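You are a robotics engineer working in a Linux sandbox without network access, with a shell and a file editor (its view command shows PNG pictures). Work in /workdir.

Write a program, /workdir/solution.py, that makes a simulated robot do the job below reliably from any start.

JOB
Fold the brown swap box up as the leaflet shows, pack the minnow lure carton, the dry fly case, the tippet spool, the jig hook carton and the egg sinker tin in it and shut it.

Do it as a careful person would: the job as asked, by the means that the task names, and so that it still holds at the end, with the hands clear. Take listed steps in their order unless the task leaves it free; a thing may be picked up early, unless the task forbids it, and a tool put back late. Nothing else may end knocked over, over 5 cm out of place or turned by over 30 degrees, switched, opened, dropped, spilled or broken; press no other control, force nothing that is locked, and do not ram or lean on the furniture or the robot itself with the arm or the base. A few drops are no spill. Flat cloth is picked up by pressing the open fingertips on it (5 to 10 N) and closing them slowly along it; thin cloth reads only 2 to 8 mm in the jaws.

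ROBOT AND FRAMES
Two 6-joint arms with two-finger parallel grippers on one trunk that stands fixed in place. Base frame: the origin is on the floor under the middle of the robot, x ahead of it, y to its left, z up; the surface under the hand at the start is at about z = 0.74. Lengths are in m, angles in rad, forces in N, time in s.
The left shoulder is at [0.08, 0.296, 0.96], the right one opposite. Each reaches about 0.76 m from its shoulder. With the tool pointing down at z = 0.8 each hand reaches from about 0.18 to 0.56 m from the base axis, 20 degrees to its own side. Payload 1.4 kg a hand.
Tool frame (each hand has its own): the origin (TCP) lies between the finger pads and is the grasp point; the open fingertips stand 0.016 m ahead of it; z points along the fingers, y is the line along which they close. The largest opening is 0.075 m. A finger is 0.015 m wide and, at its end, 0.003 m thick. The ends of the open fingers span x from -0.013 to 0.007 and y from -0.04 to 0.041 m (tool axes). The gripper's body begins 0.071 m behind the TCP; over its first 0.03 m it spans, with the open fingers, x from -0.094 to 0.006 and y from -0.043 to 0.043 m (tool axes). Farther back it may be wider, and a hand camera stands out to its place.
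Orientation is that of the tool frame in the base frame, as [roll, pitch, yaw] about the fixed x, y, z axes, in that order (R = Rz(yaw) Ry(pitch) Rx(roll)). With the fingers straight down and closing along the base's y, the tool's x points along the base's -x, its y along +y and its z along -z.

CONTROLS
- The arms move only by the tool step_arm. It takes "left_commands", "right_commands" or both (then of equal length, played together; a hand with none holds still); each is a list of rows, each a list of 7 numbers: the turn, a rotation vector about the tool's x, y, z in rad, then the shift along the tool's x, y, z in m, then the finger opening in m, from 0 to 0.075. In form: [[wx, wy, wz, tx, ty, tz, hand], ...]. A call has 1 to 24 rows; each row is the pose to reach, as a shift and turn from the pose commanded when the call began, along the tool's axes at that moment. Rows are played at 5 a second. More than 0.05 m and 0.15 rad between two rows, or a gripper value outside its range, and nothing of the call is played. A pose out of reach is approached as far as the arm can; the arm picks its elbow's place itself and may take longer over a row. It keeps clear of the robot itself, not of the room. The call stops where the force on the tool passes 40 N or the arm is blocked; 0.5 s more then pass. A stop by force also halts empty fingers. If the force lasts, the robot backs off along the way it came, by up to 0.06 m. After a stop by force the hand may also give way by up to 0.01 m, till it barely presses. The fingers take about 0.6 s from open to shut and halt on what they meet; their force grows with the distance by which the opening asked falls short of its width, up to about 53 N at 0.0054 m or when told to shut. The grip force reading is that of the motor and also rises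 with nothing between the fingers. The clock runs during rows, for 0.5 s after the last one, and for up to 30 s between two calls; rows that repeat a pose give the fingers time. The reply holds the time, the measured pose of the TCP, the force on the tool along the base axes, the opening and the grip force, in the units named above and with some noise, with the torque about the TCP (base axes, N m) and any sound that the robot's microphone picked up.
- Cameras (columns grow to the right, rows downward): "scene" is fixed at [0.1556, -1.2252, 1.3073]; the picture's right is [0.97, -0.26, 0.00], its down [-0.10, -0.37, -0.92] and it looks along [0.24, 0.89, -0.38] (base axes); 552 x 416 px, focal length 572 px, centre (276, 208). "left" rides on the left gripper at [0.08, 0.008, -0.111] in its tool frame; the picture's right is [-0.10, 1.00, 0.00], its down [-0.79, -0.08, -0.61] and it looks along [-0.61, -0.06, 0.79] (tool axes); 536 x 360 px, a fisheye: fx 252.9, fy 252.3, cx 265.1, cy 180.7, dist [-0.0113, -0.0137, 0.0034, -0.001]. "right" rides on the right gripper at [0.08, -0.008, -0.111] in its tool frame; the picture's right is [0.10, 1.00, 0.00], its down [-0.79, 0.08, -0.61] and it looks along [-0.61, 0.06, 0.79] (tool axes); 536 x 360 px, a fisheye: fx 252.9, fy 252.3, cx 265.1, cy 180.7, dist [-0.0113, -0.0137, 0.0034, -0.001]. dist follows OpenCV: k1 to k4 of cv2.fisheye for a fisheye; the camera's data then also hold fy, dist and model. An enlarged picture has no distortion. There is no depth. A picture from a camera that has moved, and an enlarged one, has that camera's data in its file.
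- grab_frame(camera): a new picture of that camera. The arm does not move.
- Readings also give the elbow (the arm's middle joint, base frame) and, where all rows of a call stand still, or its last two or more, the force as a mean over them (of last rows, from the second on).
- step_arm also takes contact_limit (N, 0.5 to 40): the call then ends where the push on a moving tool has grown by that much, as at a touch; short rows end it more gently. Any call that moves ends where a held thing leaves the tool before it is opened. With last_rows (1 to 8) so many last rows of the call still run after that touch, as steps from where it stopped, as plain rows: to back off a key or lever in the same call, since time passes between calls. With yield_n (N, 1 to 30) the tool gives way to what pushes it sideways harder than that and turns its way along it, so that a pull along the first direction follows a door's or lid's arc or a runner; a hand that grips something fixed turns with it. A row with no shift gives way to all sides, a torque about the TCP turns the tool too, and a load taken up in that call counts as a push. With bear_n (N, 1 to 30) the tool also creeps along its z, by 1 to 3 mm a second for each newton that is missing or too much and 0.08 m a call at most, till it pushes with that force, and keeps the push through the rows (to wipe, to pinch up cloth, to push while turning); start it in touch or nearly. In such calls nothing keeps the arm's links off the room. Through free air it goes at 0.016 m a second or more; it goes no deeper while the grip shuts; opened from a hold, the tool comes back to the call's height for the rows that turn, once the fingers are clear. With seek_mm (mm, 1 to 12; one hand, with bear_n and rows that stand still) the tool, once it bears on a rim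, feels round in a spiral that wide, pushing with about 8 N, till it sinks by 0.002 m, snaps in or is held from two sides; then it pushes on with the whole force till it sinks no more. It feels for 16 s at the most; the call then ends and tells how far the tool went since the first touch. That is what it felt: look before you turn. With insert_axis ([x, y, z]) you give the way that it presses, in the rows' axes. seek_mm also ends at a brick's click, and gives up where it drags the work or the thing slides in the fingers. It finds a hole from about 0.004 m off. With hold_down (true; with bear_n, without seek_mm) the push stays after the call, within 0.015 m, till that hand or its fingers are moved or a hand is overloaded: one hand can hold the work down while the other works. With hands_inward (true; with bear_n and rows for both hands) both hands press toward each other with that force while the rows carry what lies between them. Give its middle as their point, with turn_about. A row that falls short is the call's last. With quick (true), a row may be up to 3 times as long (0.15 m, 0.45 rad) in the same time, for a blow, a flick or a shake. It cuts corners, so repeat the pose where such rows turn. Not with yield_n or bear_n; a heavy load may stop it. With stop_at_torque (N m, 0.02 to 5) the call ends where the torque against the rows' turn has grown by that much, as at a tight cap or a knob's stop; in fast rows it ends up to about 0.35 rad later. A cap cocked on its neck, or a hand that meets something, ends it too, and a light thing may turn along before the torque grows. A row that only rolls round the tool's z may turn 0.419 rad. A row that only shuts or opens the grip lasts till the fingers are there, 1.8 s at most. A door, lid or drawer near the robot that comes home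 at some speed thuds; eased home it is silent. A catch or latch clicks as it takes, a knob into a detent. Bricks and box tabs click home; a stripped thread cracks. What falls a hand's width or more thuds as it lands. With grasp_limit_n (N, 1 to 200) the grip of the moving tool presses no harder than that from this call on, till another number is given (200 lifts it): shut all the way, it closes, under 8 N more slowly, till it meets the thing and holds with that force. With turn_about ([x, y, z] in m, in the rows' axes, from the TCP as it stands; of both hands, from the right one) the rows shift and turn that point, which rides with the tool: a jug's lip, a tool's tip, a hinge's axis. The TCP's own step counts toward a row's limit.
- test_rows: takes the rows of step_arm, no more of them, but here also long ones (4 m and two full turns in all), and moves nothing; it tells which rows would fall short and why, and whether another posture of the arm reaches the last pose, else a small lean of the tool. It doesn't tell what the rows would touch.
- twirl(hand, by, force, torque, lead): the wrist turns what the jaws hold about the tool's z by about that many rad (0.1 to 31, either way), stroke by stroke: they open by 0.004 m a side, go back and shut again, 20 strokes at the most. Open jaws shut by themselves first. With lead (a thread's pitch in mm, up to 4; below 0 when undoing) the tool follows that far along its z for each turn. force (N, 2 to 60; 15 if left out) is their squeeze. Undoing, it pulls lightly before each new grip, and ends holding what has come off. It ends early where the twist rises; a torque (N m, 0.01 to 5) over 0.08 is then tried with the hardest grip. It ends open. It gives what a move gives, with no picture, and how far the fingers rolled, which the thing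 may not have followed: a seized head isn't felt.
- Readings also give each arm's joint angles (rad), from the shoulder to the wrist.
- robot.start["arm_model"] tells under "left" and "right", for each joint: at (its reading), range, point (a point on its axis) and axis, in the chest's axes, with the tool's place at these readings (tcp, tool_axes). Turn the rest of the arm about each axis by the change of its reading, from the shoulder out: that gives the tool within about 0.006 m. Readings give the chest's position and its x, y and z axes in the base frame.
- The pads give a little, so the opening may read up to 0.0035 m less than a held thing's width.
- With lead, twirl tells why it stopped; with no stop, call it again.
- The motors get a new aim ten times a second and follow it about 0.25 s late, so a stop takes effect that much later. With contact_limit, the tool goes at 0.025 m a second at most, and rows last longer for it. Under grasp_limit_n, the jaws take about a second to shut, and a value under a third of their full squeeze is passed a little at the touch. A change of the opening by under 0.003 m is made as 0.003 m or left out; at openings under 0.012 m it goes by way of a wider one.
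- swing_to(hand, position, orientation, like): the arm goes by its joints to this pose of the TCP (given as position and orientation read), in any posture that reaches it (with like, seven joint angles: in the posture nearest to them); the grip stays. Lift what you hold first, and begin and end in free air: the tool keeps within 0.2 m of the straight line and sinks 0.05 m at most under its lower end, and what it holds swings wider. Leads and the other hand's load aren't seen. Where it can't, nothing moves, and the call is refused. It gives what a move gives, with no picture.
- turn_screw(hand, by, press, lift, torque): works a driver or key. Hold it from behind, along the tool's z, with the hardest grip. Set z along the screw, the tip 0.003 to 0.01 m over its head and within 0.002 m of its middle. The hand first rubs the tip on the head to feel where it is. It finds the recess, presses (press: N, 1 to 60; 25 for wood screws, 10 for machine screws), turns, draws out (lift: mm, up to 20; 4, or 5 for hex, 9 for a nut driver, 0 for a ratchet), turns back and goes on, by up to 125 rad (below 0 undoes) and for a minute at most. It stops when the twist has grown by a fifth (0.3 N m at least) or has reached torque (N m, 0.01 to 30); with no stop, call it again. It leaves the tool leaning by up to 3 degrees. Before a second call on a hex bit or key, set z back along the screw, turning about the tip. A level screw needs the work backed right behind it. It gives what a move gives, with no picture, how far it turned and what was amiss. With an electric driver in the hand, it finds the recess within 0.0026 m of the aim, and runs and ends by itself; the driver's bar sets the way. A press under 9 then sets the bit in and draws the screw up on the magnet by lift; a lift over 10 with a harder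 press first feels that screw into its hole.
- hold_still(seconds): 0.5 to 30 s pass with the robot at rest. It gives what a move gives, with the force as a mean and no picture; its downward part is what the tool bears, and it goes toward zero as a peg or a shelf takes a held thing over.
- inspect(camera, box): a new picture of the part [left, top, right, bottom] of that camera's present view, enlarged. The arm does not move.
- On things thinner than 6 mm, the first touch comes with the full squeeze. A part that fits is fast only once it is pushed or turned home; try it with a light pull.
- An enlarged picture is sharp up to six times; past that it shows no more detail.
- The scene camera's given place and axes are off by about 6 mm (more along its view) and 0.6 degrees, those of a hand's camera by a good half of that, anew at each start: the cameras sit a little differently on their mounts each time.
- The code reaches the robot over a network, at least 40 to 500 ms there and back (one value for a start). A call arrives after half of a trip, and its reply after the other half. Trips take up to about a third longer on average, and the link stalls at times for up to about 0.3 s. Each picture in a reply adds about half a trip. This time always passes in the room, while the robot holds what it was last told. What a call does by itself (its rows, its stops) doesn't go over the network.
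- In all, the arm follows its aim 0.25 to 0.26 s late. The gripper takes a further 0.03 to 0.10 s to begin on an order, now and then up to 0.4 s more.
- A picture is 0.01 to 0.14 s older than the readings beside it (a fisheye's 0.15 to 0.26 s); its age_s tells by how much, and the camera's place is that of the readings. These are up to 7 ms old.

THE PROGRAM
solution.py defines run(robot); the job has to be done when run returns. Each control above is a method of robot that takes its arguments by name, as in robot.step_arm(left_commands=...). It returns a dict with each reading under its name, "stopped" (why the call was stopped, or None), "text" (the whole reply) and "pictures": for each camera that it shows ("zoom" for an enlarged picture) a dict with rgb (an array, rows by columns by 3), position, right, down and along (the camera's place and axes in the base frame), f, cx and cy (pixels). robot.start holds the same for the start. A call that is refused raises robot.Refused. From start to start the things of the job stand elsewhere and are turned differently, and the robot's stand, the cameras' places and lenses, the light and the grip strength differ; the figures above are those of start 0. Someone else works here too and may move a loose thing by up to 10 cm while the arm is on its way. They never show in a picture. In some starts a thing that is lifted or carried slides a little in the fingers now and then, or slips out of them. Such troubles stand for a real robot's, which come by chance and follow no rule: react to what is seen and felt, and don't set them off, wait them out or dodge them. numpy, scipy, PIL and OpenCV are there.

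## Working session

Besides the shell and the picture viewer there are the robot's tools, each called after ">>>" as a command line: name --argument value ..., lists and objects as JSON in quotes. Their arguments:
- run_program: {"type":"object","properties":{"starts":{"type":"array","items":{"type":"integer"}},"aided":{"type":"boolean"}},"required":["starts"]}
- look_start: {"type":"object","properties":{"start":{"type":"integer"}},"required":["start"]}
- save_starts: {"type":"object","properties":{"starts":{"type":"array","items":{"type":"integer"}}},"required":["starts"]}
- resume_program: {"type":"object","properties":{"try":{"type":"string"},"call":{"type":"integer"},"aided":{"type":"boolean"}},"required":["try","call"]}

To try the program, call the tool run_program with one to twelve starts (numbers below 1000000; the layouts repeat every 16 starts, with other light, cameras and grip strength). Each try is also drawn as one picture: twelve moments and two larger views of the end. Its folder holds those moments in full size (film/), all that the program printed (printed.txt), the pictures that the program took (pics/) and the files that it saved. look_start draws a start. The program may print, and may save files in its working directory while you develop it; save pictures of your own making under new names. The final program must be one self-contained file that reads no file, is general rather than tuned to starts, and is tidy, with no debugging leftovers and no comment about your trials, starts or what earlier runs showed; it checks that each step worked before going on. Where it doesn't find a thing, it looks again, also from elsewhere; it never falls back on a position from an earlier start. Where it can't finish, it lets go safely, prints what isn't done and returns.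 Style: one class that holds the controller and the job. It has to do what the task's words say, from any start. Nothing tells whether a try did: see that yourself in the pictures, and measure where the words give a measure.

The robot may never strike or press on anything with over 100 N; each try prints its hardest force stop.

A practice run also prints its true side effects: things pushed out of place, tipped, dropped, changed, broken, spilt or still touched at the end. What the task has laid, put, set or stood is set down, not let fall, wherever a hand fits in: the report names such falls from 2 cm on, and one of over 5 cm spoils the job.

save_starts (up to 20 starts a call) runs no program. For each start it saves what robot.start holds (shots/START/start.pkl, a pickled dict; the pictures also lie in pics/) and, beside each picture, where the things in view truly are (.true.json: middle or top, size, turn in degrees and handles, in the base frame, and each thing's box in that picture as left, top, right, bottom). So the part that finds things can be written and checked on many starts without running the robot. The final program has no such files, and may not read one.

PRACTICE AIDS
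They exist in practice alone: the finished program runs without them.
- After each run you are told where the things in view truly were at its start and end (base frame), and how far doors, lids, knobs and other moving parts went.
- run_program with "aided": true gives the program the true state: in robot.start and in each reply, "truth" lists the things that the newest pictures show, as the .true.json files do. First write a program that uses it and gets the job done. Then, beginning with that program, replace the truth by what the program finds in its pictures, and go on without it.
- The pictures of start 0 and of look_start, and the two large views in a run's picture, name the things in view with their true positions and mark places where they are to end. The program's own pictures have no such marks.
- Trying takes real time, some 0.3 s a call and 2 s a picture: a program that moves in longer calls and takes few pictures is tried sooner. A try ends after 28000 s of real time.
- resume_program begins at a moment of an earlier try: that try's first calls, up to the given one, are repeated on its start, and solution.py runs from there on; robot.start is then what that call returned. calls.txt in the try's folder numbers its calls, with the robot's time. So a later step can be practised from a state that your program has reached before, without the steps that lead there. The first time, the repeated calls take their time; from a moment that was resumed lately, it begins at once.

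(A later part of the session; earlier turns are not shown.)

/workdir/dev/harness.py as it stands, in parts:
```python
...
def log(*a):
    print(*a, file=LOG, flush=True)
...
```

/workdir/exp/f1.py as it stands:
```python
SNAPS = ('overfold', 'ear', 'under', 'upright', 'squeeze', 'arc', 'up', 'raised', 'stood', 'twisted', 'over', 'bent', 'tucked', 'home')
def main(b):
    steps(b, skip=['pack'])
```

>>> run_program --starts '[15,14,7,8]' --aided true

```text
start 15: the program ran to its end; ended at 345 s after 214 calls; force stops 0; side effects: none; picture: runs/050_start15/film.png
truly, at the start (base frame, m): brown swap box middle [0.4, -0.09, 0.741], turned -180.0 degrees; minnow lure carton middle [0.505, 0.23, 0.76], turned -90.0 degrees; brown swap box inside top [0.4, -0.092, 0.743], turned -180.0 degrees; dry fly case middle [0.42, 0.27, 0.757], turned -90.0 degrees; tippet spool middle [0.49, 0.136, 0.757], turned 102.0 degrees; jig hook carton middle [0.42, 0.178, 0.757], turned -90.0 degrees; egg sinker tin middle [0.339, 0.27, 0.758], turned 23.0 degrees; brown swap box right side middle [0.277, -0.09, 0.741], turned to 0.0 degrees (shut 90.0, open 0.0); brown swap box right front ear middle [0.277, 0.015, 0.741], turned to -0.0 degrees (shut 90.0, open 0.0); brown swap box front wall middle [0.4, 0.013, 0.741], turned to -0.0 degrees (shut 90.0, open 0.0); brown swap box right back ear middle [0.277, -0.193, 0.741], turned to 0.0 degrees (shut 90.0, open 0.0); brown swap box wall top middle [0.4, 0.038, 0.741], turned to -0.0 degrees (shut 90.0, open 0.0); brown swap box inner wall middle [0.4, 0.062, 0.741], turned to 0.0 degrees (shut 90.0, open 0.0); brown swap box back wall middle [0.4, -0.194, 0.741], turned to -0.0 degrees (shut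 90.0, open 0.0); swap goods board middle [0.4, 0.23, 0.744], turned -90.0 degrees; brown swap box right lid wing middle [0.287, -0.294, 0.741], turned to 0.0 degrees (shut 90.0, open 0.0)
truly, at the end (base frame, m): brown swap box middle [0.406, -0.089, 0.742], turned -173.0 degrees; minnow lure carton middle [0.505, 0.23, 0.76], turned -90.0 degrees; brown swap box inside top [0.406, -0.09, 0.743], turned -173.0 degrees; dry fly case middle [0.42, 0.27, 0.757], turned -90.0 degrees; tippet spool middle [0.49, 0.136, 0.757], turned 102.0 degrees; jig hook carton middle [0.42, 0.178, 0.757], turned -90.0 degrees; egg sinker tin middle [0.339, 0.27, 0.758], turned 23.0 degrees; brown swap box back wall middle [0.419, -0.191, 0.742], turned to 0.0 degrees (shut 90.0, open 0.0); brown swap box left side middle [0.508, -0.076, 0.763], turned to 85.7 degrees (shut 90.0, open 0.0); brown swap box right side middle [0.285, -0.104, 0.749], turned to 21.7 degrees (shut 90.0, open 0.0); brown swap box front wall middle [0.393, 0.014, 0.742], turned to 0.1 degrees (shut 90.0, open 0.0); brown swap box left back ear middle [0.525, -0.177, 0.763], turned to -10.2 degrees (shut 90.0, open 0.0); brown swap box wall top middle [0.39, 0.038, 0.742], turned to -0.0 degrees (shut 90.0, open 0.0); brown swap box right back ear middle [0.298, -0.206, 0.749], turned to 0.1 degrees (shut 90.0, open 0.0); brown swap box left front ear middle [0.5, 0.029, 0.763], turned to -10.2 degrees (shut 90.0, open 0.0); brown swap box right front ear middle [0.272, 0.001, 0.749], turned to 0.0 degrees (shut 90.0, open 0.0)
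truly, parts that move: brown swap box right side turns from 90 (shut) to 0 (open) degrees: 0 at the start, 0 to 44.1 on the way, 21.7 at the end; brown swap box right front ear turns from 90 (shut) to 0 (open) degrees: -0 at the start, -0 to -0 on the way, 0 at the end; brown swap box front wall turns from 90 (shut) to 0 (open) degrees: -0 at the start, -0 to 0.1 on the way, 0.1 at the end; brown swap box right back ear turns from 90 (shut) to 0 (open) degrees: 0 at the start, 0 to 0.1 on the way, 0.1 at the end; brown swap box wall top turns from 90 (shut) to 0 (open) degrees: -0 at the start, -0 to -0 on the way, -0 at the end; brown swap box inner wall turns from 90 (shut) to 0 (open) degrees: 0 at the start, 0 to 0 on the way, -0 at the end; brown swap box back wall turns from 90 (shut) to 0 (open) degrees: -0 at the start, -0 to 0.1 on the way, 0 at the end; brown swap box right lid wing turns from 90 (shut) to 0 (open) degrees: 0 at the start, 0 to 0 on the way, 0 at the end
 File "solution.py", line 1777, in steps
    if k not in skip: getattr(b, k)()
                      ~~~~~~~~~~~~~^^
  File "solution.py", line 1290, in fold_sides
    self.stand_blank(k)
    ~~~~~~~~~~~~~~~~^^^
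  File "solution.py", line 1272, in stand_blank
    self.drag(max(x0 - 0.095, min(0.4 + 0.25 * min(0, y0 + 0.19), x0 + 0.02) if side == "F" else 0.395))
    ~~~~~~~~~^^^^^^^^^^^^^^^^^^^^^^^^^^^^^^^^^^^^^^^^^^^^^^^^^^^^^^^^^^^^^^^^^^^^^^^^^^^^^^^^^^^^^^^^^^^
  File "solution.py", line 1120, in drag
    raise Failed("the blank does not slide")
<run_path>.Failed: the blank does not slide

start 14: the program ran to its end; ended at 169 s after 119 calls; force stops 0; side effects: none; picture: runs/050_start14/film.png
truly, at the start (base frame, m): brown swap box middle [0.45, -0.29, 0.741], turned -180.0 degrees; minnow lure carton middle [0.566, 0.007, 0.76], turned -100.0 degrees; brown swap box inside top [0.45, -0.292, 0.743], turned -180.0 degrees; dry fly case middle [0.488, 0.06, 0.757], turned -100.0 degrees; tippet spool middle [0.401, -0.023, 0.757], turned 109.0 degrees; jig hook carton middle [0.473, -0.031, 0.757], turned -100.0 degrees; egg sinker tin middle [0.313, 0.052, 0.755], turned 3.0 degrees; brown swap box right front ear middle [0.327, -0.185, 0.741], turned to -0.0 degrees (shut 90.0, open 0.0); brown swap box right side middle [0.327, -0.29, 0.741], turned to 0.0 degrees (shut 90.0, open 0.0); brown swap box front wall middle [0.45, -0.187, 0.741], turned to -0.0 degrees (shut 90.0, open 0.0); brown swap box wall top middle [0.45, -0.162, 0.741], turned to -0.0 degrees (shut 90.0, open 0.0); brown swap box inner wall middle [0.45, -0.138, 0.741], turned to 0.0 degrees (shut 90.0, open 0.0); brown swap box right back ear middle [0.327, -0.393, 0.741], turned to 0.0 degrees (shut 90.0, open 0.0); brown swap box back wall middle [0.45, -0.394, 0.741], turned to -0.0 degrees (shut 90.0, open 0.0); brown swap box left front ear middle [0.573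, -0.185, 0.741], turned to -0.0 degrees (shut 90.0, open 0.0); brown swap box left side middle [0.573, -0.29, 0.741], turned to 0.0 degrees (shut 90.0, open 0.0)
truly, at the end (base frame, m): brown swap box middle [0.361, -0.302, 0.742], turned -175.0 degrees; minnow lure carton middle [0.566, 0.007, 0.76], turned -100.0 degrees; brown swap box inside top [0.361, -0.303, 0.743], turned -175.0 degrees; dry fly case middle [0.488, 0.06, 0.757], turned -100.0 degrees; tippet spool middle [0.401, -0.023, 0.757], turned 109.0 degrees; jig hook carton middle [0.473, -0.031, 0.757], turned -100.0 degrees; brown swap box front wall middle [0.351, -0.199, 0.742], turned to -0.0 degrees (shut 90.0, open 0.0); brown swap box wall top middle [0.349, -0.174, 0.741], turned to 0.0 degrees (shut 90.0, open 0.0); brown swap box inner wall middle [0.347, -0.15, 0.742], turned to 0.0 degrees (shut 90.0, open 0.0); brown swap box right front ear middle [0.23, -0.208, 0.748], turned to 0.0 degrees (shut 90.0, open 0.0); brown swap box right side middle [0.24, -0.313, 0.748], turned to 18.5 degrees (shut 90.0, open 0.0); brown swap box left front ear middle [0.474, -0.185, 0.742], turned to 0.0 degrees (shut 90.0, open 0.0); brown swap box left side middle [0.484, -0.29, 0.742], turned to 0.0 degrees (shut 90.0, open 0.0); brown swap box back wall middle [0.371, -0.404, 0.741], turned to 0.0 degrees (shut 90.0, open 0.0); brown swap box right back ear middle [0.249, -0.415, 0.748], turned to 0.0 degrees (shut 90.0, open 0.0); brown swap box left back ear middle [0.493, -0.392, 0.742], turned to 0.0 degrees (shut 90.0, open 0.0)
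truly, parts that move: brown swap box right front ear turns from 90 (shut) to 0 (open) degrees: -0 at the start, -0 to -0 on the way, 0 at the end; brown swap box right side turns from 90 (shut) to 0 (open) degrees: 0 at the start, 0 to 42.6 on the way, 18.5 at the end; brown swap box front wall turns from 90 (shut) to 0 (open) degrees: -0 at the start, -0 to -0 on the way, -0 at the end; brown swap box wall top turns from 90 (shut) to 0 (open) degrees: -0 at the start, -0 to -0 on the way, 0 at the end; brown swap box inner wall turns from 90 (shut) to 0 (open) degrees: 0 at the start, 0 to 0 on the way, 0 at the end; brown swap box right back ear turns from 90 (shut) to 0 (open) degrees: 0 at the start, 0 to 0 on the way, 0 at the end; brown swap box back wall turns from 90 (shut) to 0 (open) degrees: -0 at the start, -0 to -0 on the way, 0 at the end; brown swap box left front ear turns from 90 (shut) to 0 (open) degrees: -0 at the start, -0 to -0 on the way, 0 at the end
ck (most recent call last):
  File "solution.py", line 1756, in run
    main(b)
    ~~~~^^^
  File "solution.py", line 1781, in main
    steps(b, skip=['pack'])
    ~~~~~^^^^^^^^^^^^^^^^^^
  File "solution.py", line 1777, in steps
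    if k not in skip: getattr(b, k)()
                      ~~~~~~~~~~~~~^^
  File "solution.py", line 1284, in fold_sides
    self.calibrate("left")
    ~~~~~~~~~~~~~~^^^^^^^^
  File "solution.py", line 1021, in calibrate
    raise Failed("the %s hand's camera does not make out the blank" % hand)
<run_path>.Failed: the left hand's camera does not make out the blank

start 7: the program ran to its end; ended at 344 s after 292 calls; force stops 0; side effects: none; picture: runs/050_start7/film.png
truly, at the start (base frame, m): brown swap box middle [0.35, -0.24, 0.741], turned -180.0 degrees; minnow lure carton middle [0.454, 0.071, 0.76], turned -95.0 degrees; brown swap box inside top [0.35, -0.242, 0.743], turned -180.0 degrees; dry fly case middle [0.372, 0.118, 0.757], turned -95.0 degrees; tippet spool middle [0.208, 0.151, 0.756], turned -29.0 degrees; jig hook carton middle [0.365, 0.027, 0.757], turned -95.0 degrees; egg sinker tin middle [0.294, -0.01, 0.758], turned 167.0 degrees; swap goods board middle [0.349, 0.08, 0.744], turned -95.0 degrees; brown swap box front wall middle [0.35, -0.137, 0.741], turned to -0.0 degrees (shut 90.0, open 0.0); brown swap box wall top middle [0.35, -0.112, 0.741], turned to -0.0 degrees (shut 90.0, open 0.0); brown swap box right side middle [0.227, -0.24, 0.741], turned to 0.0 degrees (shut 90.0, open 0.0); brown swap box inner wall middle [0.35, -0.088, 0.741], turned to 0.0 degrees (shut 90.0, open 0.0); brown swap box right front ear middle [0.227, -0.135, 0.741], turned to -0.0 degrees (shut 90.0, open 0.0); brown swap box back wall middle [0.35, -0.344, 0.741], turned to -0.0 degrees (shut 90.0, open 0.0); brown swap box left side middle [0.473, -0.24, 0.741], turned to 0.0 degrees (shut 90.0, open 0.0); brown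 swap box left front ear middle [0.473, -0.135, 0.741], turned to -0.0 degrees (shut 90.0, open 0.0)
truly, at the end (base frame, m): brown swap box middle [0.372, -0.243, 0.742], turned 180.0 degrees; minnow lure carton middle [0.454, 0.071, 0.76], turned -95.0 degrees; brown swap box inside top [0.372, -0.244, 0.743], turned 180.0 degrees; dry fly case middle [0.372, 0.118, 0.757], turned -95.0 degrees; tippet spool middle [0.208, 0.151, 0.756], turned -29.0 degrees; jig hook carton middle [0.365, 0.027, 0.757], turned -95.0 degrees; egg sinker tin middle [0.294, -0.01, 0.758], turned 167.0 degrees; brown swap box left back ear middle [0.495, -0.346, 0.742], turned to 0.1 degrees (shut 90.0, open 0.0); brown swap box left side middle [0.495, -0.243, 0.742], turned to 0.0 degrees (shut 90.0, open 0.0); brown swap box back wall middle [0.372, -0.346, 0.742], turned to 0.0 degrees (shut 90.0, open 0.0); brown swap box left lid wing middle [0.485, -0.447, 0.742], turned to 0.0 degrees (shut 90.0, open 0.0); box leaflet middle [0.65, -0.261, 0.873], turned -98.0 degrees; brown swap box left front ear middle [0.495, -0.138, 0.742], turned to 0.0 degrees (shut 90.0, open 0.0); brown swap box lid middle [0.372, -0.444, 0.742], turned to -0.0 degrees (shut 90.0, open 0.0); brown swap box front wall middle [0.372, -0.139, 0.742], turned to 0.1 degrees (shut 90.0, open 0.0); brown swap box wall top middle [0.372, -0.115, 0.742], turned to -0.0 degrees (shut 90.0, open 0.0)
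truly, parts that move: brown swap box front wall turns from 90 (shut) to 0 (open) degrees: -0 at the start, -0 to 0.1 on the way, 0.1 at the end; brown swap box wall top turns from 90 (shut) to 0 (open) degrees: -0 at the start, -0 to -0 on the way, -0 at the end; brown swap box right side turns from 90 (shut) to 0 (open) degrees: 0 at the start, 0 to 1.6 on the way, 1.4 at the end; brown swap box inner wall turns from 90 (shut) to 0 (open) degrees: 0 at the start, 0 to 0 on the way, -0 at the end; brown swap box right front ear turns from 90 (shut) to 0 (open) degrees: -0 at the start, -0 to -0 on the way, 0 at the end; brown swap box back wall turns from 90 (shut) to 0 (open) degrees: -0 at the start, -0 to -0 on the way, 0 at the end; brown swap box left side turns from 90 (shut) to 0 (open) degrees: 0 at the start, 0 to 0.4 on the way, 0 at the end; brown swap box left front ear turns from 90 (shut) to 0 (open) degrees: -0 at the start, -0 to -0 on the way, 0 at the end
Traceback (most recent call last):
  File "solution.py", line 1756, in run
    main(b)
    ~~~~^^^
  File "solution.py", line 1781, in main
    steps(b, skip=['pack'])
    ~~~~~^^^^^^^^^^^^^^^^^^
  File "solution.py", line 1777, in steps
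    if k not in skip: getattr(b, k)()
                      ~~~~~~~~~~~~~^^
  File "solution.py", line 1287, in fold_sides
    self.lift_side("sideF")
    ~~~~~~~~~~~~~~^^^^^^^^^
  File "solution.py", line 1216, in lift_side
    raise Failed("a side does not come off the table")
<run_path>.Failed: a side does not come off the table

start 8: the program ran to its end; ended at 460 s after 231 calls; force stops 0; side effects: swap box is still touched; picture: runs/050_start8/film.png
truly, at the start (base frame, m): brown swap box middle [0.5, -0.24, 0.741], turned -180.0 degrees; minnow lure carton middle [0.606, 0.083, 0.76], turned -87.0 degrees; brown swap box inside top [0.5, -0.242, 0.743], turned -180.0 degrees; dry fly case middle [0.519, 0.118, 0.757], turned -87.0 degrees; tippet spool middle [0.438, 0.162, 0.757], turned 106.0 degrees; jig hook carton middle [0.524, 0.027, 0.757], turned -87.0 degrees; egg sinker tin middle [0.459, -0.011, 0.758], turned 98.0 degrees; brown swap box right front ear middle [0.377, -0.135, 0.741], turned to -0.0 degrees (shut 90.0, open 0.0); brown swap box right side middle [0.377, -0.24, 0.741], turned to 0.0 degrees (shut 90.0, open 0.0); brown swap box front wall middle [0.5, -0.137, 0.741], turned to -0.0 degrees (shut 90.0, open 0.0); brown swap box wall top middle [0.5, -0.112, 0.741], turned to -0.0 degrees (shut 90.0, open 0.0); brown swap box inner wall middle [0.5, -0.088, 0.741], turned to 0.0 degrees (shut 90.0, open 0.0); brown swap box right back ear middle [0.377, -0.343, 0.741], turned to 0.0 degrees (shut 90.0, open 0.0); brown swap box back wall middle [0.5, -0.344, 0.741], turned to -0.0 degrees (shut 90.0, open 0.0); brown swap box left front ear middle [0.623, -0.135, 0.741], turned to -0.0 degrees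 (shut 90.0, open 0.0); brown swap box left side middle [0.623, -0.24, 0.741], turned to 0.0 degrees (shut 90.0, open 0.0)
truly, at the end (base frame, m): brown swap box middle [0.402, -0.246, 0.741], turned -176.0 degrees; minnow lure carton middle [0.606, 0.083, 0.76], turned -87.0 degrees; brown swap box inside top [0.402, -0.248, 0.743], turned -176.0 degrees; tippet spool middle [0.438, 0.162, 0.757], turned 106.0 degrees; brown swap box front wall middle [0.395, -0.143, 0.742], turned to 0.0 degrees (shut 90.0, open 0.0); brown swap box wall top middle [0.393, -0.118, 0.742], turned to -0.0 degrees (shut 90.0, open 0.0); brown swap box inner wall middle [0.391, -0.094, 0.742], turned to -0.0 degrees (shut 90.0, open 0.0); brown swap box right back ear middle [0.288, -0.357, 0.748], turned to 0.0 degrees (shut 90.0, open 0.0); brown swap box right side middle [0.28, -0.255, 0.748], turned to 17.4 degrees (shut 90.0, open 0.0); brown swap box left front ear middle [0.503, -0.134, 0.763], turned to -13.2 degrees (shut 90.0, open 0.0); brown swap box left side middle [0.504, -0.239, 0.763], turned to 87.4 degrees (shut 90.0, open 0.0); brown swap box right front ear middle [0.273, -0.15, 0.748], turned to -0.0 degrees (shut 90.0, open 0.0); brown swap box back wall middle [0.409, -0.349, 0.741], turned to 0.0 degrees (shut 90.0, open 0.0); brown swap box right lid wing middle [0.304, -0.458, 0.742], turned to 0.0 degrees (shut 90.0, open 0.0); brown swap box left back ear middle [0.517, -0.34, 0.763], turned to -13.3 degrees (shut 90.0, open 0.0); brown swap box lid middle [0.416, -0.447, 0.741], turned to -0.0 degrees (shut 90.0, open 0.0)
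truly, parts that move: brown swap box right front ear turns from 90 (shut) to 0 (open) degrees: -0 at the start, -0 to -0 on the way, -0 at the end; brown swap box right side turns from 90 (shut) to 0 (open) degrees: 0 at the start, 0 to 41.6 on the way, 17.4 at the end; brown swap box front wall turns from 90 (shut) to 0 (open) degrees: -0 at the start, -0 to -0 on the way, 0 at the end; brown swap box wall top turns from 90 (shut) to 0 (open) degrees: -0 at the start, -0 to -0 on the way, -0 at the end; brown swap box inner wall turns from 90 (shut) to 0 (open) degrees: 0 at the start, 0 to 0 on the way, -0 at the end; brown swap box right back ear turns from 90 (shut) to 0 (open) degrees: 0 at the start, 0 to 0 on the way, 0 at the end; brown swap box back wall turns from 90 (shut) to 0 (open) degrees: -0 at the start, -0 to -0 on the way, 0 at the end; brown swap box left front ear turns from 90 (shut) to 0 (open) degrees: -0 at the start, -27.9 to -0 on the way, -13.2 at the end
Traceback (most recent call last):
  File "solution.py", line 1756, in run
    main(b)
    ~~~~^^^
  File "solution.py", line 1781, in main
    steps(b, skip=['pack'])
    ~~~~~^^^^^^^^^^^^^^^^^^
  File "solution.py", line 1777, in steps
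    if k not in skip: getattr(b, k)()
                      ~~~~~~~~~~~~~^^
  File "solution.py", line 1297, in fold_sides
    raise Failed("a side does not stay up")
<run_path>.Failed: a side does not stay up
```

```bash
cd /workdir; cat > lg.sh <<'E'
#!/bin/sh
# lg.sh run start [regex] [width]
d=$(ls -d runs/$1_start$2); grep -v '^  >' $d/log.txt | grep -v '^ *File\|^ *[~^]*$\|^    [a-z]' | grep -- "${3:-.}" | sed 's/  */ /g' | cut -c1-${4:-170}
E
sh lg.sh 050 15; echo; sh lg.sh 050 14
```

```text
===== find
 fit 0 right [202. 202.]
 fit 0 scene [219. 221.]
MARK find 1 1.0
===== fold_sides
 fit 5 right [158. 158.]
 fit 8 right [142. 142.]
 fit 11 right [99. 99.]
 fit 15 right [143. 143.]
 fit 18 right [169. 169.]
 fit 21 right [124. 124.]
 fit 24 right [114. 114.]
 fit 28 left [175. 175.]
 fit 31 left [174. 174.]
 fit 34 left [122. 122.]
 fit 38 left [181. 196.]
 fit 41 left [185. 189.]
 fit 44 left [174. 174.]
 fit 47 left [140. 140.]
 look 0052 0.99 191/193 93/93 d -1 2 0 at 393 -91 -0 
# 62 pinch right t 103.8 tip [-108.5 -51.3 7.8] miss [-0.6 3.8 -1.6] [1. 0.2 0.5] F [-3.8 -0.5 25.8] gap 0.0637 grip 11.6
 look 0067 0.99 195/197 94/94 d -0 -2 -0 at 393 -92 -0 
 look 0071 0.99 194/196 94/94 d -0 0 0 at 393 -92 -0 
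# 81 pinch right t 126.8 tip [-107.2 -53.2 9.4] miss [-1.6 1.8 -1.7] [0.2 0.4 0.3] F [-2.5 0.1 24.7] gap 0.0612 grip 9.9
 look 0086 0.99 200/202 92/92 d -1 -0 -0 at 392 -93 -0 sideN 18/18
 look 0091 0.99 213/215 99/99 d -1 -0 0 at 391 -93 -0 
# 99 pinch right t 153.3 tip [104.6 -58.5 4. ] miss [-3.2 -3.5 -5.3] [-0.2 0.6 0.4] F [ 3.8 -0.1 22.1] gap 0.0652 grip 10.7
 look 0104 0.99 210/212 92/92 d 3 0 -0 at 394 -93 -0 
 look 0108 0.99 214/216 94/94 d -0 -0 0 at 394 -93 -0 
# 118 pinch right t 176.3 tip [101.8 -57.8 5.6] miss [-3.7 -2.8 -5.4] [-0.4 0.5 -0.1] F [ 3.3 0.4 20.1] gap 0.0598 grip 8.8
 look 0123 1.00 213/214 95/95 d 1 0 -0 at 395 -92 -0 
 look 0129 0.99 223/225 188/190 d -0 0 -0 at 395 -92 -1 
 look 0136 0.97 209/211 100/107 d 3 -2 0 at 398 -94 -0 
# 140 overfold right t 236.9 tip [ 74.4 -54.4 20.9] miss [-1.1 0.6 -4.7] [-0.4 -0.1 0.3] F [13. 1.8 5.5] gap 0.0 grip 38.7
 look 0146 0.96 292/302 91/96 d -3 1 -1 at 395 -93 -1 sideF 84/86 fearF -10/-10 bearF -11/-10
 look 0150 0.96 265/277 179/185 d 0 1 -0 at 395 -92 -1 
# 154 overfold right t 280.3 tip [-113.6 -76.1 6.1] miss [-38.4 -20.4 -19.5] [-4.3 7.7 -0.5] F [-11.6 -1.4 5.3] gap 0.0 grip 39.4
 look 0159 0.79 262/298 165/242 d 19 3 9 at 414 -90 8 sideN 40/22 fearN -10/0 bearN -14/0
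 look 0166 0.91 315/348 175/188 d 1 -3 0 at 415 -93 8 sideN 40/22 bearN -14/0
 look 0175 0.91 275/314 169/174 d 14 1 7 at 409 -91 7 sideN 40/22 fearN -10/0 bearN -14/0
 look 0179 0.92 307/343 182/189 d -1 1 0 at 408 -90 8 sideN 41/22 bearN -14/0
 look 0188 0.91 273/314 166/169 d 10 1 7 at 405 -90 7 sideN 41/22 fearN -10/0 bearN -14/0
 look 0192 0.91 303/339 176/189 d -1 -1 -0 at 404 -91 7 sideN 41/22 bearN -14/0
 look 0201 0.90 268/315 170/173 d 8 1 7 at 403 -91 7 sideN 41/22 fearN -10/0 bearN -14/0
 look 0205 0.90 296/337 174/187 d 0 0 -0 at 403 -91 7 sideN 41/22 bearN -14/0
 look 0214 0.90 269/315 166/170 d 6 1 7 at 401 -91 7 sideN 41/22 fearN -10/0 bearN -14/0
Traceback (most recent call last):
<run_path>.Failed: the blank does not slide

===== find
 fit 0 right [249. 249.]
 fit 0 scene [282. 282.]
MARK find 1 1.1
===== fold_sides
 fit 4 right [193. 193.]
 fit 7 right [162. 162.]
 fit 10 right [95. 95.]
 fit 14 right [150. 150.]
 fit 17 right [161. 163.]
 fit 20 right [90. 90.]
 fit 23 right [136. 136.]
 look 0027 0.98 159/164 102/102 d 0 -0 -0 at 460 -294 -0 
# 37 pinch right t 57.4 tip [-110.5 -56. 9. ] miss [-2.7 -1. -0.4] [ 0. 0.9 -0.2] F [-2.3 -1.5 28.5] gap 0.0626 grip 13.0
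 look 0042 0.99 159/162 101/101 d -1 1 0 at 459 -293 -0 
 look 0046 0.99 158/161 99/99 d 0 -0 -0 at 459 -294 -0 
# 54 pinch right t 80.5 tip [-108. -56.5 11.2] miss [-2.6 -1.4 -0.3] [-0.1 1. -0.5] F [-0.6 -1.1 27. ] gap 0.0605 grip 11.8
 look 0059 0.98 157/161 101/101 d -1 1 0 at 458 -293 -0 sideN 19/18
 look 0063 1.00 195/195 131/131 d -0 1 -0 at 457 -292 -0 
 look 0072 1.00 188/188 137/137 d 27 -2 1 at 401 -299 1 
 look 0076 1.00 192/192 133/133 d -0 1 0 at 401 -297 1 
 look 0085 1.00 189/190 125/125 d 16 -1 1 at 390 -298 1 
 look 0089 1.00 191/191 131/131 d -0 -0 -0 at 390 -298 1 
 look 0098 1.00 189/190 124/124 d 13 -1 1 at 387 -297 1 
 fit 103 left [ 75. 227.]
 look 0104 1.00 219/219 d 1 -1 -0 at 388 -298 1 
 fit 104 left [ 75. 227.]
# 105 TEXT ["left hand out of reach, approached as far as the arm can: row 13 (row 13: the arm would meet the robot's body; short by 0.005 m and 0.052 rad)"]
 fit 109 left [131. 131.]
 fit 113 left [52. 52.]
# 114 TEXT ["left hand out of reach, approached as far as the arm can: row 12 (row 12: the arm would meet the robot's body; short by 0.008 m and 0.052 rad)"]
 fit 118 left [ 73. 156.]
 look 0119 0.99 198/199 d -16 -7 4 at 370 -303 5 
 fit 119 left [144. 153.]
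Traceback (most recent call last):
<run_path>.Failed: the left hand's camera does not make out the blank
```

```bash
cd /workdir && sh lg.sh 050 7 | head -60 | awk 'NR<26 || /pinch/' ; echo; sh lg.sh 050 8 | awk 'NR>4'| grep -v 'd -*[01] -*[012] -*[01] at [-0-9 ]*$'
```

```text
===== find
 fit 0 right [110. 156.]
 fit 0 scene [150. 157.]
MARK find 1 1.0
===== fold_sides
 fit 5 right [197. 197.]
 fit 8 right [159. 160.]
 fit 11 right [95. 95.]
 fit 14 right [144. 144.]
 fit 17 right [162. 162.]
 fit 20 right [92. 92.]
 fit 23 right [132. 132.]
 look 0027 0.97 141/148 131/131 d -0 1 -0 at 348 -243 -0 
 look 0036 0.97 133/140 122/122 d -15 1 -0 at 353 -245 -0 
 look 0040 0.97 143/150 130/130 d -0 1 -0 at 353 -244 -0 
 look 0049 0.97 133/140 120/120 d -14 1 -0 at 355 -245 -0 
 fit 53 left [184. 184.]
 fit 56 left [128. 128.]
 fit 60 left [ 98. 104.]
# 61 TEXT ["left hand out of reach, approached as far as the arm can: row 17 (row 17: the arm would meet the robot's body; short by 0.007 m and 0.087 rad)"]
 fit 65 left [181. 181.]
 remark fit right 0.0
 look 0071 0.97 146/153 92/92 d 1 -0 0 at 355 -244 -0 
 remark fit right 0.0
 look 0075 0.97 148/155 95/95 d -1 -1 -0 at 355 -244 -0 

===== fold_sides
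 fit 5 right [199. 199.]
 fit 8 right [154. 154.]
 fit 11 right [96. 96.]
 fit 15 right [149. 149.]
 fit 18 right [166. 166.]
 fit 21 right [94. 94.]
 fit 24 right [143. 143.]
# 35 pinch right t 56.2 tip [-110.3 -56.7 6.1] miss [-2.5 -1.7 -3.3] [-0.2 0.2 -0.2] F [-3. -0.6 25.3] gap 0.062 grip 12.5
# 50 pinch right t 76.9 tip [-107.2 -57.3 8.5] miss [-1.8 -2.3 -3.1] [-0.5 0.8 -0.3] F [-2.4 -1.4 26.4] gap 0.0593 grip 10.2
 look 0068 1.00 189/189 136/136 span 110 d 34 3 2 at 430 -236 2 
 look 0081 1.00 196/196 124/124 d 17 2 2 at 413 -236 2 
 look 0094 1.00 200/200 124/124 d 12 1 2 at 408 -238 2 
 fit 98 left [221. 236.]
 fit 101 left [0. 0.]
 fit 104 left [ 92. 123.]
 fit 108 left [57. 90.]
 look 0109 1.00 187/187 d 3 -15 1 at 412 -254 3 
 fit 109 left [101. 102.]
 fit 112 left [ 94. 160.]
 look 0113 1.00 205/205 d -13 11 2 at 399 -243 5 
 fit 113 left [149. 158.]
 fit 116 left [175. 186.]
# 128 pinch right t 194.3 tip [104.2 -54.7 4.9] miss [-3.6 0. -4.5] [-0.4 0.4 0.4] F [ 4.1 -0.1 21.7] gap 0.0663 grip 11.2
 look 0133 1.00 220/220 96/96 d 2 0 -0 at 401 -243 5 sideF 9/10
# 147 pinch right t 218.5 tip [103.9 -55.1 5.9] miss [-1.6 -0.2 -5.1] [-0.1 0.1 0.1] F [ 6.4 0. 19.4] gap 0.0566 grip 4.3
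 look 0152 1.00 221/221 96/96 d -4 -0 -0 at 396 -244 4 
# 169 overfold right t 281.5 tip [ 73.8 -56.6 21.9] miss [-1.9 -1.8 -4.3] [-0.9 -0.6 0.8] F [12.2 1.9 7.5] gap 0.0 grip 42.4
 look 0175 0.93 293/299 119/146 d -1 0 -0 at 396 -244 4 sideF 85/87 fearF -13/-13
# 187 overfold right t 329.2 tip [-29.9 -69.3 29.7] miss [ 46.2 -11.1 4.6] [ -3.1 -10.1 1.4] F [-4.1 -0.3 1.4] gap 0.0 grip 42.4
 look 0192 0.98 275/281 212/217 d 0 2 0 at 396 -245 4 sideN 17/17 fearN 0/-0 bearN -0/0
# 200 overfold right t 370.8 tip [-31.1 -73.1 28.3] miss [ 45.3 -14.8 3.2] [-4. -9.5 1. ] F [ 1.5 -1.1 0.9] gap 0.0 grip 42.4
 look 0205 0.98 275/279 207/215 d 0 1 -0 at 396 -244 4 sideN 17/17 fearN -0/-0 bearN -0/0
# 213 overfold right t 412.6 tip [-30.4 -72.3 28.7] miss [ 45.9 -14. 3.6] [-3.8 -9.7 0.8] F [-4. 1.7 1.3] gap 0.0 grip 42.1
 look 0218 0.98 268/273 208/215 d 0 1 -0 at 396 -244 4 sideN 17/17 fearN 0/-0 bearN -0/0
# 226 overfold right t 454.2 tip [-29.6 -69.5 29.9] miss [ 46.5 -11.2 4.8] [-2.9 -9.8 1.2] F [-3.5 0.9 1.6] gap 0.0 grip 42.7
 look 0231 0.98 274/279 212/216 d -0 1 -0 at 396 -245 4 sideN 17/17 fearN -0/-0 bearN -0/0
Traceback (most recent call last):
<run_path>.Failed: a side does not stay up
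```

```bash
cd /workdir && ls && wc -l src/*.py dev/*.py exp/f1.py
```

```text
dev
dry.py
dryall.sh
e1.py
e2.py
e3.py
exp
geo.py
last.sh
lg.sh
log.txt
mk.py
mk.sh
model.py
mont.py
ms.sh
pics
rob.py
runs
shots
solution.py
src
src_old1
start0
t1.py
t10.py
t11.py
t12.py
t13.py
t14.py
t15.py
t16.py
t17.py
t2.py
t3.py
t4.py
t5.py
t6.py
t7.py
t8.py
t9.py
v
viz.py
  325 src/a_geo.py
  713 src/b_core.py
  408 src/c_fold.py
  216 src/d_lid.py
   19 dev/common.py
   95 dev/harness.py
    3 exp/f1.py
 1779 total
```

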